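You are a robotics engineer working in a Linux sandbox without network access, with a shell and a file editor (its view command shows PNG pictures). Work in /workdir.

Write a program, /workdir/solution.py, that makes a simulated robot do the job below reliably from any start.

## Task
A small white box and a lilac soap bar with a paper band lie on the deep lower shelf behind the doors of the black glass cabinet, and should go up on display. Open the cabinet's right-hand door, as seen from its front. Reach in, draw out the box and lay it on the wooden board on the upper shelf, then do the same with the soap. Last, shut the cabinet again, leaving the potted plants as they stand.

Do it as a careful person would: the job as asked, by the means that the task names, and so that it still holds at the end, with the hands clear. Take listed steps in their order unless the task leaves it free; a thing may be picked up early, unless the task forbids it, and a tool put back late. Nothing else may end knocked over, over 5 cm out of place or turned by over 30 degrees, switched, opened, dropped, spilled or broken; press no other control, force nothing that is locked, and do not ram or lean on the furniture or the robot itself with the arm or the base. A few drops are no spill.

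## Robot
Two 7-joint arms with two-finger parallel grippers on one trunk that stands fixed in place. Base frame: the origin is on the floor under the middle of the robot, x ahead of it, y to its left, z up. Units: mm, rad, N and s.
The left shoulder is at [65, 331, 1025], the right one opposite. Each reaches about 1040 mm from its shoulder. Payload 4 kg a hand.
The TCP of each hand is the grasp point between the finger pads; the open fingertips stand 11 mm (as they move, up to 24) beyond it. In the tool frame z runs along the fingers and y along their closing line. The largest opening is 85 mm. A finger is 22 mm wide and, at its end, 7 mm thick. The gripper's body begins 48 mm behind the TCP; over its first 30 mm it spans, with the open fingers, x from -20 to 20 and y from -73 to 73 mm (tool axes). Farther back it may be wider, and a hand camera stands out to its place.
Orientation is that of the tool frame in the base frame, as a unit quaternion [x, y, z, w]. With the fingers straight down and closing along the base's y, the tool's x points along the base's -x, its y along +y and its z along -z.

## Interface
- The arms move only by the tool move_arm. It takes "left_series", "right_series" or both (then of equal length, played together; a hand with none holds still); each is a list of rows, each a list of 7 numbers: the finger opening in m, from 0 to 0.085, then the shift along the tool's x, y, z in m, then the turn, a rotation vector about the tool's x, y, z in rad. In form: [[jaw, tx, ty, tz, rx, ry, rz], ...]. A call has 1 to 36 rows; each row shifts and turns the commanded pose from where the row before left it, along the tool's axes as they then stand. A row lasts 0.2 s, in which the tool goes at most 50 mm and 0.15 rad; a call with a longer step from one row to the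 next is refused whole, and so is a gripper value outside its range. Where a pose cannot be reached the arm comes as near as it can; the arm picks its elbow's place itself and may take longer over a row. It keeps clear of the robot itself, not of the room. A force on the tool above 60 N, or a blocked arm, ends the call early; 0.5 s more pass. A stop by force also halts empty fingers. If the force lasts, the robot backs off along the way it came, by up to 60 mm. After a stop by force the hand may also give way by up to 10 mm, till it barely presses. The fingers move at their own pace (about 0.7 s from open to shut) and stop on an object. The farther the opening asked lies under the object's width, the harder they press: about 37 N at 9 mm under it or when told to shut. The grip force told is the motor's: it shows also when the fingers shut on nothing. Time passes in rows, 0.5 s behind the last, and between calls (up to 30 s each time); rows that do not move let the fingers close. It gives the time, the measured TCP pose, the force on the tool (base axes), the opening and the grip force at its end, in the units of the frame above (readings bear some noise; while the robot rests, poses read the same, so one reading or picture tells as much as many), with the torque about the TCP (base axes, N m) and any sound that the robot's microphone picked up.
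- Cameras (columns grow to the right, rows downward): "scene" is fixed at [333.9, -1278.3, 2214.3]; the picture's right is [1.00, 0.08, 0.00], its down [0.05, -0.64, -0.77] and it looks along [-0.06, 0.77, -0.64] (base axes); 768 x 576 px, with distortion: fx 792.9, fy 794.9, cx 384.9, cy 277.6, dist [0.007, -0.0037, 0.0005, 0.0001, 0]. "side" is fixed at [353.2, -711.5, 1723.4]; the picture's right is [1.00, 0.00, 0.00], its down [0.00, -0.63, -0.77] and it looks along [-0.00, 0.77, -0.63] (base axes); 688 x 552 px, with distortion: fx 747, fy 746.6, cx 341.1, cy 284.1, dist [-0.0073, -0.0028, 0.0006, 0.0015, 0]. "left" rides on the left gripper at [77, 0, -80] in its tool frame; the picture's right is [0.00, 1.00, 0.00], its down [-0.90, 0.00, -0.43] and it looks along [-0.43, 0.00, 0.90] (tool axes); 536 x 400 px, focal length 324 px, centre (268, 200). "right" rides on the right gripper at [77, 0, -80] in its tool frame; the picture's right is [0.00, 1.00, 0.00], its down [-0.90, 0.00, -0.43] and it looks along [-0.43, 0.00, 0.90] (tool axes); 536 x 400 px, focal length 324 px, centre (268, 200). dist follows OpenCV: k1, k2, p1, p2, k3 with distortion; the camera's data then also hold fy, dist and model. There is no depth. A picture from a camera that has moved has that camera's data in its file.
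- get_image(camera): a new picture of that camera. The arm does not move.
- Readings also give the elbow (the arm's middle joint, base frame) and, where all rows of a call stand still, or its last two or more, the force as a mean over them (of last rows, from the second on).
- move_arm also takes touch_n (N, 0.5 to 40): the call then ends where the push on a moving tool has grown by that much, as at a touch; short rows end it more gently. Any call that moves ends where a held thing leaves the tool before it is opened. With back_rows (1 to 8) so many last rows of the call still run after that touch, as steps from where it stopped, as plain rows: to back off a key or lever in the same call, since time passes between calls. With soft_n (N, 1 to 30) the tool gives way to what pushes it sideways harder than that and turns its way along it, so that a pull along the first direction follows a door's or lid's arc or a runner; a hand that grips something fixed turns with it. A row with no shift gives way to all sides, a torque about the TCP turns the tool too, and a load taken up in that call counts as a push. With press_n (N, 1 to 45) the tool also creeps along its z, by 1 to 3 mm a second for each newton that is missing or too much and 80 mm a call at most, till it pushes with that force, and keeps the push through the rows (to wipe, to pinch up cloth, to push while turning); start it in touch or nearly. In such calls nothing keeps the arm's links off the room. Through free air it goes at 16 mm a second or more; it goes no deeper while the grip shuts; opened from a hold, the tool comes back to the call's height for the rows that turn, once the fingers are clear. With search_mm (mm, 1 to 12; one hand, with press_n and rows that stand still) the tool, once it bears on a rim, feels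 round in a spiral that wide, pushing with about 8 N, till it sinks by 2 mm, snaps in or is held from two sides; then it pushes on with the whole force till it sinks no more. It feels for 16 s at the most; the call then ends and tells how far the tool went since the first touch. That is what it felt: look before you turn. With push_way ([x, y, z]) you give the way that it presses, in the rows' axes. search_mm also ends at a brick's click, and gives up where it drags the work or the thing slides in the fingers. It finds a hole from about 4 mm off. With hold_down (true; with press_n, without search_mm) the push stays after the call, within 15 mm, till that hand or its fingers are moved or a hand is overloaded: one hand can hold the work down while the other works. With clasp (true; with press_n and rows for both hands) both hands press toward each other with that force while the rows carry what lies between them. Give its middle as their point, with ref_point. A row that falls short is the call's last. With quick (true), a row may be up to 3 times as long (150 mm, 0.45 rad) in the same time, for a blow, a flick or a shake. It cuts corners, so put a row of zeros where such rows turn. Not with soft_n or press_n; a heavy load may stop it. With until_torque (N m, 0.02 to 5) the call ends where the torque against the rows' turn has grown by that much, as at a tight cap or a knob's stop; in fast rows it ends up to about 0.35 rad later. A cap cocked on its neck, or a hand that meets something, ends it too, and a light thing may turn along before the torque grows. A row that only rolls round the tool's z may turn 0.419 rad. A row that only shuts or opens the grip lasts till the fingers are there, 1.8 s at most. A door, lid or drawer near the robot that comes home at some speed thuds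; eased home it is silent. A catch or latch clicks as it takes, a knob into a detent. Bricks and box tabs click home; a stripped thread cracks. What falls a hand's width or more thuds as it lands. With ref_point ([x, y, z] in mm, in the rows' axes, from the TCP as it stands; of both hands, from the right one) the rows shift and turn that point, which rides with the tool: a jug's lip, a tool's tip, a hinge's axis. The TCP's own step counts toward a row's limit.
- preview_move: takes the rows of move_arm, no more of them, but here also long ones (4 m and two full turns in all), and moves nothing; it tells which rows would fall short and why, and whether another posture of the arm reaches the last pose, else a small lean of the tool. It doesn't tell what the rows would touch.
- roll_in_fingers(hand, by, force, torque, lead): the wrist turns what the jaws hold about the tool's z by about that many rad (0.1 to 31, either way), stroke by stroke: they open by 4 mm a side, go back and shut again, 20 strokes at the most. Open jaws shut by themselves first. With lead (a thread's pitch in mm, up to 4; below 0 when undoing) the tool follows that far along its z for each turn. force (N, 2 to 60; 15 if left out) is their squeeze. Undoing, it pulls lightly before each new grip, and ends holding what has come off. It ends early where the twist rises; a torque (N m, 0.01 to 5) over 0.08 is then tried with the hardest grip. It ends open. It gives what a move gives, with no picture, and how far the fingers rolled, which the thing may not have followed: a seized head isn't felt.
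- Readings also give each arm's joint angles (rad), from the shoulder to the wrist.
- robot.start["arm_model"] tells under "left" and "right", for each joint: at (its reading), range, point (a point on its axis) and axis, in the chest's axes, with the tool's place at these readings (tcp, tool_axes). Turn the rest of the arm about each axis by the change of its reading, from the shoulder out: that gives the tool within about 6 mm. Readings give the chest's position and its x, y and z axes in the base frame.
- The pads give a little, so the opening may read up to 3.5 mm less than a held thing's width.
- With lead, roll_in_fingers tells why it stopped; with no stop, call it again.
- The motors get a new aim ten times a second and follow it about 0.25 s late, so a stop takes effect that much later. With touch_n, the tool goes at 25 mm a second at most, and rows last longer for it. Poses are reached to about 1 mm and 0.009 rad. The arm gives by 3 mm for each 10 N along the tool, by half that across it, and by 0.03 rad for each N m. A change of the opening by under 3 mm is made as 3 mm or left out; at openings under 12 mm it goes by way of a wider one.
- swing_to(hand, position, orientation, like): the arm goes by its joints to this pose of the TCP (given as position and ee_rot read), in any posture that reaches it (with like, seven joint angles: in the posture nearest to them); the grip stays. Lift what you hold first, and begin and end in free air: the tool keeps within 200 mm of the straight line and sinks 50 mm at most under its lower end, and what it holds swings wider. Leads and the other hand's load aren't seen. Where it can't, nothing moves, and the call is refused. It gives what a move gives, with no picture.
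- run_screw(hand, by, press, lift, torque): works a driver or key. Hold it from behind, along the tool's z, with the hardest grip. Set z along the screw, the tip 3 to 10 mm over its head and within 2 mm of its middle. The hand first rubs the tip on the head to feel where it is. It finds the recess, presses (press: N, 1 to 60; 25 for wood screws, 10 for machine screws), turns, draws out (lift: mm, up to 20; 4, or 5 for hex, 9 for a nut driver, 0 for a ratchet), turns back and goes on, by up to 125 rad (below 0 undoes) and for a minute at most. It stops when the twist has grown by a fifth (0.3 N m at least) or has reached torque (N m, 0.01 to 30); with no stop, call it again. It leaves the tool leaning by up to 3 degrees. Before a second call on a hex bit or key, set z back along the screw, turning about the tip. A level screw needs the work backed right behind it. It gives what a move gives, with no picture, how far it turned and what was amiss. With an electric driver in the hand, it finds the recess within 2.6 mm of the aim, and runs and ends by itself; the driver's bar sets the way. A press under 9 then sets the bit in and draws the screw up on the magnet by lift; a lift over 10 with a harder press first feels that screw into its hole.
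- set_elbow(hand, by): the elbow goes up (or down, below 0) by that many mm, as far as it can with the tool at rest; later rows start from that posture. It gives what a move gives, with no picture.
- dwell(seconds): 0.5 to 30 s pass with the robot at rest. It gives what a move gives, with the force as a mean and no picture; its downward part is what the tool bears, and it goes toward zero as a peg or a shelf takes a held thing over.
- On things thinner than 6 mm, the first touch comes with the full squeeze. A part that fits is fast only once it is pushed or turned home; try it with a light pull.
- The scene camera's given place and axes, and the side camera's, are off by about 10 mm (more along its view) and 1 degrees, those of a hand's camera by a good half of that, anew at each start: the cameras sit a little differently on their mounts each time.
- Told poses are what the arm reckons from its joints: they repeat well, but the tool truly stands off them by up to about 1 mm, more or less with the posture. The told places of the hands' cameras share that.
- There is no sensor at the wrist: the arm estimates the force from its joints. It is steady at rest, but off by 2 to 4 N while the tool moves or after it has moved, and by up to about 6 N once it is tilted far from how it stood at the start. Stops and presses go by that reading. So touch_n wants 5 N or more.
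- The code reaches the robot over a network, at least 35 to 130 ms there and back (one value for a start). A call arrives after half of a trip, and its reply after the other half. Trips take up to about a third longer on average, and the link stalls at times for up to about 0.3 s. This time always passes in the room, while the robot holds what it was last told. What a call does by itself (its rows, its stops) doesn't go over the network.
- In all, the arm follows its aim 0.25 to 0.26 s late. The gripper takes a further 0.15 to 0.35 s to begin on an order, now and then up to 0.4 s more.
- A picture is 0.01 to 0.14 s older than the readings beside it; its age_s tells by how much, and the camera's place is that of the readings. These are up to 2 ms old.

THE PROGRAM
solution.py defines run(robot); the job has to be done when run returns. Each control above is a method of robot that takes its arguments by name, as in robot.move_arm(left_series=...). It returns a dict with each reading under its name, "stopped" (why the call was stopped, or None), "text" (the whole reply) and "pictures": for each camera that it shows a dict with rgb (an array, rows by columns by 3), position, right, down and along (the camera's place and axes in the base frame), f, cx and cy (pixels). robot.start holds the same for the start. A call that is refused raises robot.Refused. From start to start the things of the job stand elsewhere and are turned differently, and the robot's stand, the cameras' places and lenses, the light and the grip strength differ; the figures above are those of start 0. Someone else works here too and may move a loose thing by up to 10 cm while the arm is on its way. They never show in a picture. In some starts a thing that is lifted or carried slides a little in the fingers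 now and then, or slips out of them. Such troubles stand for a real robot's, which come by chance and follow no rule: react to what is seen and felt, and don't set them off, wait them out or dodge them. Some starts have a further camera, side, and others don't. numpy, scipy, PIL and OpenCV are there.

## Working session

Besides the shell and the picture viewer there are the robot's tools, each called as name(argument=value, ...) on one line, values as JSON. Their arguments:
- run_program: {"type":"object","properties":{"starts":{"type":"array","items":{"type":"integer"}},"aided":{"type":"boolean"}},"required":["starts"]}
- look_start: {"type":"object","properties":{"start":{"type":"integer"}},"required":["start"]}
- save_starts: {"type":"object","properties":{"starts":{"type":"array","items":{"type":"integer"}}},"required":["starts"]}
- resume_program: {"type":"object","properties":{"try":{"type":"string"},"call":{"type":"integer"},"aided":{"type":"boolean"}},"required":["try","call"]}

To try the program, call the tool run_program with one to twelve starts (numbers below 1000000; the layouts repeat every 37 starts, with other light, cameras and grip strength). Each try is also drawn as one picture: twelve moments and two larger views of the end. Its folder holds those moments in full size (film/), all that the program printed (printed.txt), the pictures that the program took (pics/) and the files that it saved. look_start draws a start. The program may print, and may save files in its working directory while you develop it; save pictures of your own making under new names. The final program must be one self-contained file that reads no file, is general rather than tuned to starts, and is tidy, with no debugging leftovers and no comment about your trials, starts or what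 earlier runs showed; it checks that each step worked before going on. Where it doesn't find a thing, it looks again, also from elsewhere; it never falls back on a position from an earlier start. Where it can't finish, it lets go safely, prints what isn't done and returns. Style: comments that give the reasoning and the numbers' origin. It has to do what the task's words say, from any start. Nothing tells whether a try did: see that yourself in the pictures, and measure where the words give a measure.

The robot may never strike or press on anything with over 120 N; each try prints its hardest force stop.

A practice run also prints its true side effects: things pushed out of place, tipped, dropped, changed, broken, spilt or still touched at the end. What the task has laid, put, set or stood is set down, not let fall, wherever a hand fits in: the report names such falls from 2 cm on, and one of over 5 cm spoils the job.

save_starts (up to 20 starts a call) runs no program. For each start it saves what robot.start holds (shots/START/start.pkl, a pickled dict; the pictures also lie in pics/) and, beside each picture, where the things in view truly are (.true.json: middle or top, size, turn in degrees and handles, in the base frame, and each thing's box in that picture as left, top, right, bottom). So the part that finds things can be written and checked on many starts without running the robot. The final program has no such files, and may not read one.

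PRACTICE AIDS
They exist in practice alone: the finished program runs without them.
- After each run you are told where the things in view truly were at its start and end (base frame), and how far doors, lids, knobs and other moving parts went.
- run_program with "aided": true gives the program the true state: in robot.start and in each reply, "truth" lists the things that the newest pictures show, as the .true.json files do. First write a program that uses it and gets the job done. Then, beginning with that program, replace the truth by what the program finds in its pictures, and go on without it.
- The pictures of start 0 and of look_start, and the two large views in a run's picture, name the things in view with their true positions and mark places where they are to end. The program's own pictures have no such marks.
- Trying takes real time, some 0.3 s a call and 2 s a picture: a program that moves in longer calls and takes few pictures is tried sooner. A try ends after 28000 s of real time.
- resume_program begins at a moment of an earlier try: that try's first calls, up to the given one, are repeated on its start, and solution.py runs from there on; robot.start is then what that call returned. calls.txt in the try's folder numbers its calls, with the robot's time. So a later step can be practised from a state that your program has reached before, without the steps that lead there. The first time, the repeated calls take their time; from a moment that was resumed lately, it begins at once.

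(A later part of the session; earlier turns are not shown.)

```bash
cd /workdir && cat p3_plan.py p2_world.py
```

```text
from p2_world import *

# ---- Paths through free air ------------------------------------------------------------------------------------------

# How far (mm) the arm's outer parts go, roughly, for one rad of each joint.
LEVER = np.array([600.0, 700.0, 450.0, 550.0, 300.0, 330.0, 200.0])
# What an extra call of set_elbow costs, as mm of way: it takes some seconds.
ELBOW_CALL = 700.0


def sweep(a, b):
    """The way between postures, in mm."""
    return np.linalg.norm((b - a) * LEVER, axis=-1)


def sweeps(a, b):
    """The ways from each of the postures a to each of b."""
    a, b = a * LEVER, b * LEVER
    return np.sqrt(np.maximum((a * a).sum(1)[:, None] + (b * b).sum(1) - 2 * a @ b.T, 0))


def funnel(gap, way):
    """The gap to keep at some way from a tight spot: 3 mm less than there, then soon clear, and then slowly more."""
    return np.maximum(gap - 3.0 + 0.06 * way, np.minimum(gap - 3.0 + 0.15 * way, 3.0))


def gaps_asked(q, ends, ends_gaps, margin):
    """A path from the first of the ends to another keeps its margin, but for a funnel round an end that has less.

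    The model is a little too big, so an arm may even begin inside it. That excuses only the gaps that are tight there: the
    others begin from 12 mm, and one that is wide at all ends never gets under 5 mm."""
    way, tightest = sweeps(q, ends), ends_gaps.min(axis=1)
    leaving = funnel(np.minimum(ends_gaps[0], max(tightest[0], 12.0)), way[:, :1])
    arriving = funnel(tightest[1:], way[:, 1:]).min(axis=1, keepdims=True)
    return np.maximum(np.minimum(leaving, np.minimum(arriving, margin)), np.minimum(ends_gaps.min(axis=0) - 3.0, 5.0))


class Tree:
    """Postures, each reached from its parent by moving the tool or by moving the elbow alone."""

    def __init__(self, roots, costs):
        self.q, self.cost = np.array(roots), np.array(costs, float)
        self.parent, self.by_elbow = np.full(len(roots), -1), np.zeros(len(roots), bool)

    def add(self, node, line, by_elbow):
        count = len(self.q)
        length = np.cumsum(sweep(np.vstack([self.q[node], line[:-1]]), line))
        self.cost = np.r_[self.cost, self.cost[node] + length + ELBOW_CALL * (by_elbow and not self.by_elbow[node])]
        self.q, self.by_elbow = np.vstack([self.q, line]), np.r_[self.by_elbow, np.full(len(line), by_elbow)]
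        self.parent = np.r_[self.parent, node, count + np.arange(len(line) - 1)]
        return len(self.q) - 1

    def branch(self, node):
        nodes = [node]
        while self.parent[nodes[-1]] >= 0:
            nodes.append(self.parent[nodes[-1]])
        return nodes


class Search:
    """Two random trees that grow toward each other, from the start and from the goals.

    Rows only command the tool, and the arm answers with the least motion of its joints; set_elbow does the rest. So a
    branch is made of just these two kinds of step, and the robot's elbow then goes where it was checked."""

    def __init__(self, space, start, goals, margin, rng, costs=None, loose=False):
        self.space, self.arm, self.margin, self.rng = space, space.arm, margin, rng
        self.trees = Tree([start], [0.0]), Tree(goals, np.zeros(len(goals)) if costs is None else costs)
        self.ends = np.vstack([start, goals])
        self.ends_gaps = space.gaps(self.ends)
        self.low, self.high = (self.arm.low, self.arm.high) if loose else (self.arm.easy_low, self.arm.easy_high)
        # Near a singular posture the arm whips round, so the Jacobian's weakest direction has to stay above 30 mm a
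        # rad.
        self.weakest = min(12.0 if loose else 30.0, 0.8 * np.linalg.svd(self.arm.jacobian(start)[2][0])[1][5])

    def grow(self, tree, nodes, aims, by_elbow, steps):
        """Grow branches from nodes toward aims, in steps of 26 mm: under the margin, so that nothing is stepped over.

        Gives their last nodes, and which of them have come as near as this kind of step can bring them."""
        nodes, alive = np.array(nodes), np.arange(len(nodes))
        arrived, lines, q = np.zeros(len(nodes), bool), [[] for _ in nodes], tree.q[nodes]
        for _ in range(0, steps, 6):
            if not len(alive):
                break
            block, sound, moving = [q], [], []
            for _ in range(6):
                _, strength, ways = np.linalg.svd(self.arm.jacobian(q)[2])
                gap = aims[alive] - q
                idle = ways[:, 6] * (ways[:, 6] * gap).sum(axis=1, keepdims=True)
                step = idle if by_elbow else gap - idle
                size = sweep(0, step)
                q = q + step * np.minimum(1, 26 / (size[:, None] + 1e-9))
                easy = ((q > self.low) | (step > 0)) & ((q < self.high) | (step < 0))
                block.append(q)
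                sound.append(easy.all(axis=1) & (strength[:, 5] > self.weakest))
                moving.append(size > 5)
            block, sound, moving = np.stack(block, axis=1), np.stack(sound, axis=1), np.stack(moving, axis=1)
            if by_elbow:
                moves = np.diff(self.arm.elbow(block.reshape(-1, 7)).reshape(len(alive), 7, 3), axis=1)
                # set_elbow is told a height, so the elbow has to rise or sink as it swings.
                sound &= np.abs(moves[..., 2]) > 0.22 * np.linalg.norm(moves, axis=2)
            good = np.logical_and.accumulate(sound & moving, axis=1)
            if good.any():
                states = block[:, 1:][good]
                asked = gaps_asked(states, self.ends, self.ends_gaps, self.margin)
                good[good] = (self.space.gaps(states) >= asked).all(axis=1)
            for k, count in enumerate(np.logical_and.accumulate(good, axis=1).sum(axis=1)):
                lines[alive[k]].extend(block[k, 1:count + 1])
                arrived[alive[k]] = count < 6 and not moving[k, count]
            alive, q = alive[good.all(axis=1)], q[good.all(axis=1)]
        for k, line in enumerate(lines):
            if len(line) > by_elbow:
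                nodes[k] = tree.add(nodes[k], np.array(line), by_elbow)
        return nodes, arrived

    def join(self, side, nodes, targets):
        """Head for the other tree's targets by tool, elbow and tool again. Gives (cost, node, node) for each meeting."""
        tree, other = self.trees[side], self.trees[1 - side]
        joins = []
        for by_elbow in (False, True, False):
            nodes, arrived = self.grow(tree, nodes, other.q[targets], by_elbow, 150)
            gaps = sweeps(tree.q[nodes], other.q) if len(nodes) else np.empty((0, 1))
            met = gaps.min(axis=1) < 35
            for node, gap in zip(nodes[met], gaps[met]):
                pair = node, int(np.argmin(gap))
                joins.append((tree.cost[pair[0]] + other.cost[pair[1]],) + (pair[::-1] if side else pair))
            nodes, targets = nodes[arrived & ~met], targets[arrived & ~met]
        return joins

    def run(self, rounds):
        """The cheapest path found, as postures and whether each is reached by the elbow; or None."""
        first, goals = self.trees[0].q[0], self.trees[1]
        distance = sweep(goals.q, first) + goals.cost
        near = np.argsort(distance * self.rng.uniform(1, 1.4, len(distance)))[:20]
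        joins = self.join(0, np.zeros(len(near), int), near)
        for i in range(rounds):
            # The longer the search, the longer a detour is put up with.
            if joins and min(joins)[0] < (1.2 + 0.02 * i) * distance.min() + 20 * i + 100:
                break
            side = i % 2
            tree, other = self.trees[side], self.trees[1 - side]
            scatter = self.rng.normal(size=(24, 7)) * self.rng.uniform(40, 300, (24, 1)) / LEVER
            aims = tree.q[self.rng.integers(len(tree.q), size=24)] + scatter
            aims[::4] = self.rng.uniform(self.low, self.high, (6, 7))
            aims = np.clip(aims, self.low, self.high)
            nodes = np.argmin(sweeps(aims, tree.q) + 0.3 * tree.cost, axis=1)
            nodes = np.r_[self.grow(tree, nodes[:18], aims[:18], False, 18)[0],
                          self.grow(tree, nodes[18:], aims[18:], True, 18)[0]]
            ways = sweeps(tree.q[nodes], other.q) + self.rng.uniform(0.1, 0.9, (24, 1)) * other.cost
            joins += self.join(side, nodes, np.argmin(ways, axis=1))
        self.rounds = i  #DEV
        if not joins:
            return None
        (ahead, behind), (_, a, b) = self.trees, min(joins)
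        self.cost = _  #DEV
        a, b = ahead.branch(a)[::-1], behind.branch(b)
        return np.vstack([ahead.q[a], behind.q[b]]), np.r_[ahead.by_elbow[a], False, behind.by_elbow[b[:-1]]]
from p1_kin import *

# ---- The furniture, and the room that it leaves ----------------------------------------------------------------------

# The cabinet's frame has its origin on the floor under the right door's pivot, u into the cabinet, v to the left and z
# up. The furniture's dimensions are measured on pictures of it. Solids are boxes (low corner, high corner).
# These are the tops of the two shelves and of the board, and the middle of the handle's bar.
LOWER, UPPER, BOARD_TOP = 743.0, 1049.0, 1063.0
HANDLE = np.array([-30.0, 324.0, 1058.0])

STAND = np.array([
    [(3, -28, 710), (420, 700, 743)],  # lower shelf
    [(3, -28, 0), (420, 700, 325)],  # bottom tray
    *([(8, 336 - half, 0), (32, 336 + half, 448 - 0.26 * half)] for half in range(56, 337, 56)),  # the bent rod before the tray
    [(3, -28, 0), (38, 2, 743)],  # legs
    [(3, 670, 0), (38, 700, 743)],
    [(0, 420, 415), (10, 655, 715)],  # price sign
], float)
CASE = np.array([
    [(3, -28, 743), (420, 0, 1423)],  # right wall
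    [(400, -28, 743), (420, 700, 1423)],  # back wall
    [(-2, -30, 1351), (425, 702, 1423)],  # roof
    [(44, 0, 1041), (400, 672, 1049)],  # glass shelf
    [(52, 60, 1031), (84, 672, 1049)],  # the lamp under it
    [(-4, 336, 743), (15, 700, 1351)],  # left door
    [(-36, 342, 995), (0, 354, 1121)],  # its handle
    [(3, 672, 743), (420, 700, 1423)],  # left wall
    [(60, 410, 743), (400, 700, 870)],  # plants behind the left door, below
    [(140, 290, 1049), (400, 700, 1170)],  # plants on the glass shelf
    [(60, 400, 1049), (140, 700, 1170)],
], float)
# One plant stands right beside the doorway on the lower shelf. Till it is seen, the whole strip where it may stand is
# barred; after that only the plant itself, whose leaves span 80 mm.
POT_ZONE = np.array([[(75, 295, 743), (240, 410, 850)]], float)
POT = np.array([[(-40, -22, 743), (40, 22, 850)], [(-22, -40, 743), (22, 40, 850)]], float)
# The walls with the racks that hang on them, the table, the chair and the other furniture round the cabinet.
ROOM = np.array([
    [(-2000, 950, 0), (500, 1200, 2500)],
    [(-2000, 900, 0), (500, 1200, 1120)],
    [(-2000, 900, 0), (-680, 1200, 2500)],
    [(10, 785, 0), (500, 1200, 2500)],
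    [(-2000, 500, 0), (-790, 1000, 1100)],
    [(-260, -520, 0), (130, -140, 830)],
    [(-620, 700, 1560), (-360, 1000, 2500)],
    [(-2000, -900, 0), (-980, 500, 2500)],
], float)
# The big plant on the roof: its crown, the leaves that hang out over the doors, and its pot.
MONSTERA = np.array([
    [(-400, 100, 1690), (400, 700, 2200)],
    [(-170, 210, 1490), (60, 390, 1690)],
    [(0, 100, 1423), (400, 560, 1690)],
], float)
# The right door and its handle, in the door's own frame, which is the cabinet's turned about the pivot.
DOOR = np.array([[(-4, 0, 743), (15, 336, 1351)]], float)
NEAR_HANDLE = np.array([[(-36, 318, 995), (0, 330, 1121)]], float)
# The robot's own stand, column and head, in the base frame.
TRUNK = np.array([
    [(-92, -452, 685), (172, 452, 741)],
    [(-100, -100, 0), (100, 100, 700)],
    [(-85, -35, 740), (-15, 35, 1500)],
    [(-100, -110, 1460), (75, 110, 1640)],
], float)


class Frame:
    """A frame on the floor, turned by yaw against the base frame."""

    def __init__(self, x, y, yaw):
        self.origin, self.yaw, self.rot = np.array([x, y, 0.0]), yaw, about_z(yaw)

    def to_base(self, points):
        return np.asarray(points, float) @ self.rot.T + self.origin

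    def from_base(self, points):
        return (np.asarray(points, float) - self.origin) @ self.rot

    def turned(self, angle, at=(0.0, 0.0, 0.0)):
        return Frame(*self.to_base(at)[:2], self.yaw + angle)


def box_distance(points, boxes):
    """Distance of points (..., 3) from the nearest of the boxes, below zero inside."""
    points, boxes = points.astype(np.float32), boxes.astype(np.float32)
    middle, half = boxes.mean(axis=1), (boxes[:, 1] - boxes[:, 0]) / 2
    outside, inside, shape = 0.0, -np.inf, (-1,) + (1,) * (points.ndim - 1)
    for k in range(3):
        gap = np.abs(points[..., k] - middle[:, k].reshape(shape)) - half[:, k].reshape(shape)
        outside, inside = outside + np.maximum(gap, 0) ** 2, np.maximum(inside, gap)
    return (np.sqrt(outside) + np.minimum(inside, 0)).min(axis=0)


def block_distance(points, centre, yaw, size):
    """Distance of points (..., n, 3) from level blocks (...), below zero inside."""
    x, y, z = np.moveaxis(points - centre[..., None, :], -1, 0)
    cos, sin = np.cos(yaw)[..., None], np.sin(yaw)[..., None]
    gaps = np.abs([cos * x + sin * y, cos * y - sin * x, z]) - size.reshape((3,) + (1,) * x.ndim) / 2
    return (np.linalg.norm(np.maximum(gaps, 0), axis=0) + np.minimum(gaps.max(axis=0), 0)).min(axis=-1)


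def outline(centre, yaw, size):
    """Points (..., 16, 3) round level blocks, at half height."""
    ring = np.array([(x, y) for x in range(-2, 3) for y in range(-2, 3) if 2 in (abs(x), abs(y))]) * size[:2] / 4
    return centre[..., None, :] + ring[:, :1] * level(yaw)[..., None, :] + ring[:, 1:] * level(yaw + np.pi / 2)[..., None, :]


def ball_distance(a, radius_a, b, radius_b):
    """The least gap between two sets of balls."""
    squared = (a * a).sum(-1)[..., :, None] + (b * b).sum(-1)[..., None, :] - 2 * a @ np.swapaxes(b, -1, -2)
    return (np.sqrt(np.maximum(squared, 0)) - radius_a[:, None] - radius_b).min(axis=(-1, -2))


class Space:
    """The room that one arm has, with everything else standing still.

    Solids are (frame, boxes). Those given as touchable count for all but the fingers and their load."""

    def __init__(self, arm, solids, other_balls, opening=85.0, load=(), touchable=()):
        self.arm, self.solids, self.other, self.touchable = arm, solids, other_balls, touchable
        self.hand = np.array(HAND_BALLS + finger_balls(opening) + list(load), float)
        self.body_count = len(arm.ball_link) + len(HAND_BALLS)
        links = np.r_[arm.ball_link, np.full(len(self.hand), 7)]
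        # Wrist and hand ("far") can meet the same arm's shoulder and upper arm ("near").
        self.moving, self.far, self.near = links >= 2, links >= 5, links <= 2
        self.near[np.flatnonzero(links == 3)[2:4]] = True

    def bar_way(self, q, ahead, now):
        """Something unknown has stopped the arm at q on its way to ahead: fence off what lies just before it there."""
        (at, next_at, now_at), radius = self.arm.balls(np.array([q, ahead, now]), self.hand)
        fence = at + unit(next_at - at + 1e-9) * (radius[:, None] + 4)
        outside = np.all(np.linalg.norm(fence[:, None] - np.r_[at, now_at], axis=2) > np.r_[radius, radius + 3], axis=1)
        fence = fence[outside & (np.linalg.norm(next_at - at, axis=1) > 2)]
        self.other = np.vstack([self.other[0], fence]), np.r_[self.other[1], np.zeros(len(fence))]

    def gaps(self, q):
        """For postures (n, 7): each ball's gap to the trunk and to each group of solids, and the least gaps to the arms."""
        at, radius = self.arm.balls(q, self.hand)
        moving, size, body = at[:, self.moving], radius[self.moving], slice(5, self.body_count)
        gaps = [box_distance(moving, TRUNK) - size]
        gaps += [box_distance(frame.from_base(moving), boxes) - size for frame, boxes in self.solids]
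        gaps += [box_distance(frame.from_base(at[:, body]), boxes) - radius[body] for frame, boxes in self.touchable]
        own = ball_distance(at[:, self.far], radius[self.far], at[:, self.near], radius[self.near])
        return np.column_stack(gaps + [ball_distance(moving, size, *self.other), own])

    def clearance(self, q):
        """The least gap between the arm and anything else, for postures (..., 7)."""
        postures = np.reshape(q, (-1, 7))
        parts = [self.gaps(postures[i:i + 400]).min(axis=1) for i in range(0, len(postures), 400)]
        return np.concatenate(parts + [[]]).reshape(np.atleast_2d(q).shape[:-1])
```

View /workdir/runs/040_start116/film.png

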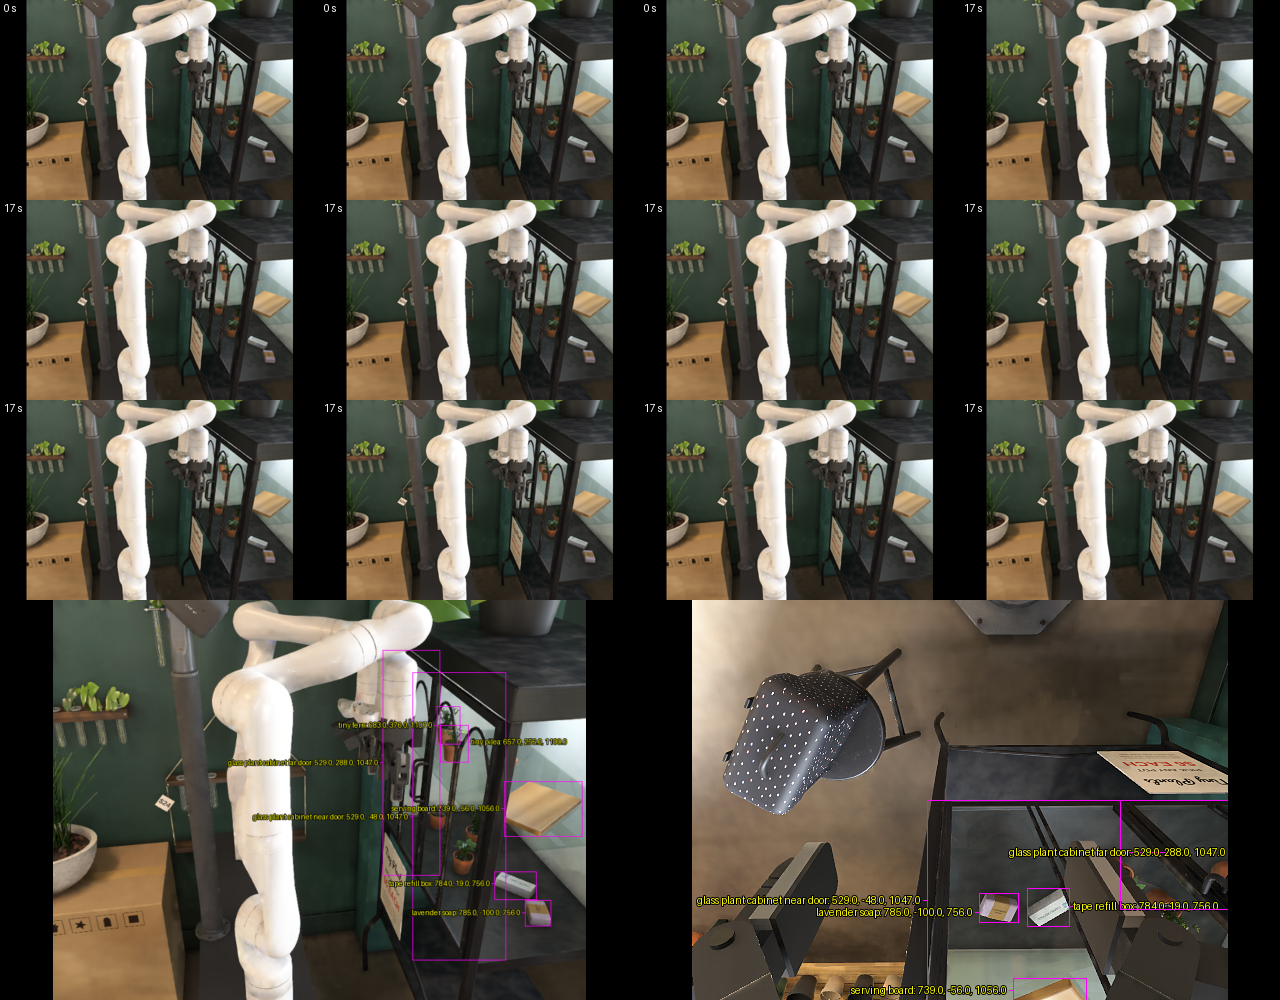

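```bash
cd /workdir && cat fake.py | head -90; cat p1_kin.py
```

```text
"""Kinematic stand-in for the robot: pinv tracking, no physics."""
import viz,json
from p3_plan import *
class Fake:
    class Refused(Exception): pass
    def __init__(s,k):
        s.k=k;s.start=viz.load(k);s.start['truth']=viz.truth(k);s.now=dict(s.start);s.arms={h:Arm(s.start,h) for h in ('left','right')};s.trace=[];s.calls=0
        for h in s.arms: s.set(h,np.array(s.start[h+'_joint angles']))
        s.start=dict(s.now)
    def set(s,h,q):
        p,R=s.arms[h].pose(q);s.now[h+'_joint angles']=q;s.now[h+'_position']=p;s.now[h+'_ee_rot']=Rotation.from_matrix(R).as_quat()
        s.trace.append((h,q))
    def move_arm(s,left_series=None,right_series=None,**k):
        h='left' if left_series else 'right';rows=np.array(left_series or right_series);a=s.arms[h];q=np.array(s.now[h+'_joint angles']);p,R=a.pose(q)
        assert len(rows)<=36 and np.linalg.norm(rows[:,1:4],axis=1).max()<=.05 and np.linalg.norm(rows[:,4:],axis=1).max()<=.15,rows
        for r in rows:
            d=R@r[1:4]*500
            for i in range(2):
                p=p+d;R=R@turn(r[4:]/2);q=a.refine(q,p,R)[0][0]
            s.set(h,q)
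        s.now[h+'_width']=rows[-1,0]*1000;s.now['t']+=.2*len(rows)+.6;s.calls+=1
        return dict(s.now)
    def set_elbow(s,hand,by):
        a=s.arms[hand];q=np.array(s.now[hand+'_joint angles']);p,R=a.pose(q);z=a.elbow(q)[0,2]+by
        for i in range(400):
            if abs(a.elbow(q)[0,2]-z)<5: break
            n=np.linalg.svd(a.jacobian(q)[2][0])[2][6]
            n*=np.sign((a.elbow(q+n*.001)-a.elbow(q))[0,2]*by)
            q2,ok=a.refine(q+n*.02,p,R)
            if not ok[0] or (a.elbow(q2)-a.elbow(q))[0,2]*by<=0: break
            q=q2[0];s.set(hand,q)
        s.now['t']+=1+i*.04;s.calls+=1
        return dict(s.now)
    def preview_move(s,**k): return {}
    def get_image(s,camera): return dict(s.now)
    def dwell(s,seconds): return dict(s.now)

import lay,time,os
from p8_shelf import *
from dev import true_cab
class FakeJob(Job):
    """things follow the plan ideally"""
    def __init__(s,robot):
        super().__init__(robot);s.true={};s.kinds='';s.plan_time=0;s.pending=None;s.floor=[];s.wanted=None;s.looks=0;s.moved=set();s.rng=np.random.default_rng(int(os.environ.get("SEED",1))*100+robot.k)
        for n,x in lay.layout(robot.k%37)[1].items(): s.true[n]=[np.array([x[0],x[1],1056. if n=='board' else 756.]),x[2]]
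    def locate(s): s.cabinet=true_cab(s.robot.start['truth'])
    def view(s,*a): pass
    def place_cabinet(s,*a,**k): pass
    def sight_door(s): return True
    def look(s,hand):
        upper=s.pose(hand)[0][2]>UPPER;s.looks+=1
        from t_moved import POTS,displaced
        if s.rng.random()<.5: s.case=np.concatenate([CASE,POT+np.r_[POTS[s.robot.k%37],0]])
        if os.environ.get('MOVE') and not upper and s.wanted is not None and s.wanted.name not in s.moved and s.wanted.centre is not None and s.wanted.centre[2]<1000:
            s.moved.add(s.wanted.name);s.true[s.wanted.name]=list(displaced(s,s.robot.k%37,s.wanted,s.rng))
        for t in s.things:
            c,y=s.true[t.name]
            if s.held and t is s.held.thing or (t.centre is not None and t.name!='board' and t.centre[2]>1000) or upper!=(c[2]>1000): continue
            t.centre,t.yaw=c.copy(),y
    def approach(s,hand,thing,*a):
        r=super().approach(hand,thing,*a)
        if r is None: s.kinds+='!'
        elif s.pending: s.true[thing.name]=s.pending
        return r
    def drag(s,hand,thing,d):
        s.kinds+='d' if thing is s.wanted else 'X';s.pending=[d.centre+np.r_[s.rng.normal(0,3,2),0],d.yaw+s.rng.normal(0,.06)]
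        super().drag(hand,thing,d);s.pending=None
    def grasp(s,hand,thing,d):
        s.kinds+='g';s.pending=None
        return super().grasp(hand,thing,d)
    def lay(s,load,base):
        n=len(s.robot.trace);t=s.now['t'];super().lay(load,base)
        Q=np.array([q for h,q in s.robot.trace[n:] if h==load.hand]);p,R=s.arms[load.hand].pose(Q);c=s.cabinet.from_base(p+R@load.in_tool(np.zeros(3)))
        out=(c[:,0]<np.where(c[:,2]>UPPER,46,20))
        s.floor.append('%d/%d %.0fs tilt %.0f'%(out.sum(),len(c),s.now['t']-t,np.degrees(np.arccos(np.clip((R@aimed(0.,PITCH)[2])[:,2].min(),-1,1)))))
    def search(s,*a):
        if s.held: s.kinds+='~'
        return super().search(*a)
    def next_stroke(s,hand,thing,skew):
        t=time.time();kind,d=super().next_stroke(hand,thing,skew);s.plan_time+=time.time()-t;s.wanted=thing
        if not kind: s.kinds+='?'
        return kind,d
    def width(s,hand):
        if getattr(s,'way',None) is not None and hand=='right' and s.jaw[hand]==0 and s.cabinet.from_base(s.pose(hand)[0])[0]<10: return 8.
        return super().width(hand)
    def clamp(s,hand,thing,width): s.grip(hand,width);return True
    def holds(s,hand,width): return True
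import p8_shelf
def run(robot,kind):
    made=[];keep=p8_shelf.Job
import numpy as np
from scipy.spatial.transform import Rotation

# ---- Geometry and the arm --------------------------------------------------------------------------------------------


def unit(v):
    v = np.asarray(v, float)
    return v / np.linalg.norm(v, axis=-1, keepdims=True)


def turn(rotvec):
    return Rotation.from_rotvec(rotvec).as_matrix()


def about_z(angle):
    c, s = np.cos(angle), np.sin(angle)
    return np.array([[c, -s, 0.0], [s, c, 0.0], [0.0, 0.0, 1.0]])


def axes_along(z, x):
    """A frame (columns x, y, z) along z, with its x toward the given one."""
    z = unit(z)
    x = unit(np.asarray(x, float) - z * np.dot(x, z))
    return np.stack([x, np.cross(z, x), z], axis=1)


def aimed(heading, pitch, up=1.0):
    """Tool frames with a level closing line; the camera rides above (up = 1) or below (up = -1) the fingers."""
    heading, pitch, up = np.broadcast_arrays(heading, pitch, up)
    z = np.stack([np.cos(heading) * np.cos(pitch), np.sin(heading) * np.cos(pitch), -np.sin(pitch)], axis=-1)
    y = np.stack([np.sin(heading), -np.cos(heading), 0.0 * heading], axis=-1) * up[..., None]
    return np.stack([np.cross(y, z), y, z], axis=-1)


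def level(heading):
    """Level unit vectors with these headings."""
    return np.stack([np.cos(heading), np.sin(heading), 0.0 * heading], axis=-1)


def straight(start, end, step=20.0):
    """Tool poses from one pose (left out) to another, or to several, at most step mm or step / 400 rad apart."""
    rotvec = Rotation.from_matrix(start[1].T @ end[1]).as_rotvec()
    length = max(np.linalg.norm(end[0] - start[0], axis=-1).max(), 400 * np.linalg.norm(rotvec, axis=-1).max())
    count = int(length / step) + 1
    share = np.arange(1, count + 1)[:, None] / count
    turns = share * rotvec[..., None, :]
    axes = start[1] @ turn(turns.reshape(-1, 3)).reshape(turns.shape + (3,))
    return start[0] + share * (end[0] - start[0])[..., None, :], axes


def wrap(angle, period=2 * np.pi):
    return (angle + period / 2) % period - period / 2


# Balls (x, y, z, radius) in the tool frame that cover the gripper's body, the camera at its given place and the
# fittings behind it, and the wrist up to its middle. They are sized on pictures of the robot.
HAND_BALLS = [(0, 0, -128, 42), (0, 0, -100, 41), (0, 18, -72, 28), (0, -18, -72, 28),
              (77, 0, -80, 24), (52, 0, -100, 14), (-45, 0, -95, 26), (-45, 0, -115, 22),
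              (55, 22, -162, 22), (55, -22, -162, 22), (72, 28, -162, 18), (72, -28, -162, 18), (72, 0, -162, 18)]
WRIST_BALLS = [(0, 0, -169, 42), (0, 0, -203, 41), (0, 0, -237, 43), (0, 0, -271, 45), (0, 0, -309.5, 54)]


def tip_reach(opening):
    """How far the fingertips stand beyond the TCP. They swing on links 57 mm long, from 11 mm (open) to 24 mm (shut)."""
    return np.sqrt(57.0 ** 2 - (opening / 2 - 6.5) ** 2) - 33.2


def finger_points(opening):
    """Points (..., n, 3) on the edges of the last 40 mm of both fingers, in the tool frame."""
    # A finger is 22 mm wide, 7 mm thick at its end and thicker farther back.
    x, side, outer, back = (a.ravel() for a in np.meshgrid([-11, 11], [-1, 1], [0, 1], np.arange(0, 41, 5.0)))
    opening = np.asarray(opening, float)[..., None]
    y = side * (opening / 2 + outer * (7 + 0.3 * np.maximum(back - 6, 0)))
    return np.stack([x + 0 * y, y, tip_reach(opening) - back], axis=-1)


def finger_balls(opening):
    """Balls that cover the fingers and their links, seven on each side."""
    half, reach = opening / 2, tip_reach(opening)
    balls = []
    for side in (-1, 1):
        for x in (-6, 6):
            balls.append((x, side * (half + 3.5), reach - 5, 6))
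            balls.append((x, side * (half + 3.5), reach - 16, 7))
        balls.append((0, side * (half + 9), reach - 32, 15))
        balls.append((0, side * (half + 14), reach - 52, 20))
        balls.append((0, side * (half * 0.5 + 32), -66, 22))
    return balls


class Arm:
    """The kinematics of one arm, for many postures at a time, and balls that cover its links."""

    def __init__(self, start, hand):
        model = start["arm_model"][hand]
        points, axes = np.array(model["point"], float), unit(model["axis"])
        tcp, tool = np.array(model["tcp"], float), np.array(model["tool_axes"], float).T
        # Undo the start's joint angles: the arm then stands straight up, where its links are easy to describe.
        for i in range(7):
            back = turn(-axes[i] * model["at"][i])
            points[i + 1:] = (points[i + 1:] - points[i]) @ back.T + points[i]
            axes[i + 1:] = axes[i + 1:] @ back.T
            tcp, tool = back @ (tcp - points[i]) + points[i], back @ tool
        chest = np.array(start["chest position"], float)
        self.hand, self.points, self.axes = hand, points + chest, axes
        self.tcp, self.tool = tcp + chest, Rotation.from_matrix(tool).as_matrix()
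        # Close to a joint's limit the robot shifts its elbow by itself; "easy" postures stay 0.27 rad off the limits,
        # where it follows a path as computed here.
        self.low, self.high = (np.array(model["range"]) + [0.05, -0.05]).T
        self.easy_low, self.easy_high = self.low + 0.22, self.high - 0.22
        self.skew = np.array([np.cross(np.eye(3), a) for a in axes])
        self.shoulder = np.r_[self.points[0, :2], self.points[1, 2]]
        self.wrist_back = np.linalg.norm(self.tcp - self.points[5])
        p, up = self.points, np.array([0.0, 0.0, 1.0])
        side = np.array([0.0, np.sign(p[2, 1] - p[1, 1]), 0.0])
        # (link, centre, radius) from the shoulder out, sized on pictures of the robot; the long links bulge to one
        # side.
        balls = [(0, p[0] - up * d, 52) for d in (120, 70, 20)]
        balls += [(1, p[0] + up * d, 50) for d in (30, 80)]
        for link, joint, radius, half in ((2, 1, 50, 24), (3, 3, 50, 26), (5, 5, 40, 16)):
            balls += [(link, p[joint] + side * s * half, radius) for s in (-1, 1)]
        balls += [(2 + (d >= 0), p[2] + up * d + side * abs(d) / 7, 52) for d in (-155, -105, -55, 0, 55, 105, 155)]
        balls += [(4, p[4] + up * d - side * s, r) for d, s, r in
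                  ((-155, 18, 51), (-110, 11, 49), (-70, 5, 46), (-35, 0, 42), (0, 0, 40), (35, 0, 42), (68, 0, 44))]
        balls += [(6, p[5] + up * d, r) for d, r in ((38, 45), (72, 43), (106, 41), (140, 42))]
        self.ball_link = np.array([b[0] for b in balls])
        self.ball_at = np.array([b[1] for b in balls])
        self.ball_radius = np.array([b[2] for b in balls], float)

    def links(self, q):
        """Turn and shift of the links 0..7 against the stretched arm, for joint angles q (n, 7)."""
        q = np.atleast_2d(q)
        rot, shift = np.empty((len(q), 8, 3, 3)), np.empty((len(q), 8, 3))
        rot[:, 0], shift[:, 0] = np.eye(3), 0.0
        sin, cos = np.sin(q)[:, :, None, None], np.cos(q)[:, :, None, None]
        steps = np.eye(3) + sin * self.skew + (1 - cos) * (self.skew @ self.skew)
        for i in range(7):
            rot[:, i + 1] = rot[:, i] @ steps[:, i]
            shift[:, i + 1] = shift[:, i] + (rot[:, i] - rot[:, i + 1]) @ self.points[i]
        return rot, shift

    def pose(self, q):
        rot, shift = self.links(q)
        position, axes = rot[:, 7] @ self.tcp + shift[:, 7], rot[:, 7] @ self.tool
        return (position, axes) if np.ndim(q) > 1 else (position[0], axes[0])

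    def jacobian(self, q):
        """Tool position, tool axes and their change with the joints. A rad of the tool counts as 300 mm."""
        rot, shift = self.links(q)
        position, tool = rot[:, 7] @ self.tcp + shift[:, 7], rot[:, 7] @ self.tool
        axes = np.einsum("nkij,kj->nki", rot[:, :7], self.axes)
        points = np.einsum("nkij,kj->nki", rot[:, :7], self.points) + shift[:, :7]
        rows = np.concatenate([np.cross(axes, position[:, None] - points), 300 * axes], axis=2)
        return position, tool, rows.transpose(0, 2, 1)

    def easy(self, q):
        return np.all((q > self.easy_low) & (q < self.easy_high), axis=-1)

    def elbow(self, q):
        rot, shift = self.links(q)
        return rot[:, 3] @ self.points[3] + shift[:, 3]

    def refine(self, q, position, axes, rounds=5):
        """The postures nearest to q for tool poses (damped least squares, as the robot moves), and which reach them."""
        q = np.array(np.atleast_2d(q), float)
        for i in range(rounds + 1):
            at, tool, jac = self.jacobian(q)
            wanted = np.broadcast_to(axes, tool.shape)
            miss = np.concatenate([position - at, 150 * np.cross(tool, wanted, axis=1).sum(axis=2)], axis=1)
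            if i == rounds or np.abs(miss).max() < 0.1:
                break
            step = jac.transpose(0, 2, 1) @ np.linalg.solve(jac @ jac.transpose(0, 2, 1) + 9 * np.eye(6), miss[:, :, None])
            q += np.clip(step[:, :, 0], -0.3, 0.3)
        good = (np.linalg.norm(miss, axis=1) < 0.5) & (np.einsum("nij,nij->n", tool, wanted) > 2.9)
        return q, good & np.all((q >= self.low) & (q <= self.high), axis=1)

    def track(self, q, positions, axes):
        """Postures (n, steps, 7) that arms starting at q (n, 7) take along tool poses, and whether they follow."""
        path, follows = [], []
        for k in range(positions.shape[-2]):
            q, good = self.refine(q, positions[..., k, :], axes[..., k, :, :], 3)
            path.append(q)
            follows.append(good)
        return np.stack(path, axis=1), np.stack(follows, axis=1)

    def postures(self, position, axes, count=36):
        """All postures (n, 7) for a tool pose: the elbow goes round the shoulder-wrist line in count steps."""
        upper, fore = self.points[3, 2] - self.points[1, 2], self.points[5, 2] - self.points[3, 2]
        line = position - axes[:, 2] * self.wrist_back - self.shoulder
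        span = np.linalg.norm(line)
        bend = (span ** 2 - upper ** 2 - fore ** 2) / (2 * upper * fore)
        if not np.cos(self.high[3]) < bend < np.cos(0.2):
            return np.empty((0, 7))
        bend, line = np.arccos(bend), line / span
        lean = np.arctan2(fore * np.sin(bend), upper + fore * np.cos(bend))
        ring = axes_along(line, [0.01, 0.0, 1.0])
        swivel = np.arange(count)[:, None] * 2 * np.pi / count
        out = np.cos(swivel) * ring[:, 0] + np.sin(swivel) * ring[:, 1]
        z = np.cos(lean) * line + np.sin(lean) * out
        x = np.sin(lean) * line - np.cos(lean) * out
        upper_rot = np.stack([x, np.cross(z, x), z], axis=2)
        wrist_rot = (upper_rot @ turn([0, bend, 0])).transpose(0, 2, 1) @ axes @ self.tool.T

        # Shoulder and wrist are ball joints; each reaches a turn in two ways.
        def euler(m, flip):
            return np.stack([np.arctan2(flip * m[:, 1, 2], flip * m[:, 0, 2]), flip * np.arccos(np.clip(m[:, 2, 2], -1, 1)),
                             np.arctan2(flip * m[:, 2, 1], -flip * m[:, 2, 0])], axis=1)

        q = np.concatenate([np.c_[euler(upper_rot, a), np.full(count, bend), euler(wrist_rot, b)]
                            for a in (1, -1) for b in (1, -1)]) * np.sign(self.axes.sum(axis=1))
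        q = q[np.all((q > self.low - 0.05) & (q < self.high + 0.05), axis=1)]
        if not len(q):
            return q
        q, good = self.refine(q, position, axes)
        return q[good]

    def balls(self, q, hand_balls):
        """Centres (n, balls, 3) and radii of the balls on arm and hand."""
        rot, shift = self.links(q)
        arm = np.einsum("nkij,kj->nki", rot[:, self.ball_link], self.ball_at) + shift[:, self.ball_link]
        local = hand_balls[:, :3] @ self.tool.T + self.tcp
        hand = local @ rot[:, 7].transpose(0, 2, 1) + shift[:, 7, None]
        return np.concatenate([arm, hand], axis=1), np.r_[self.ball_radius, hand_balls[:, 3]]
```

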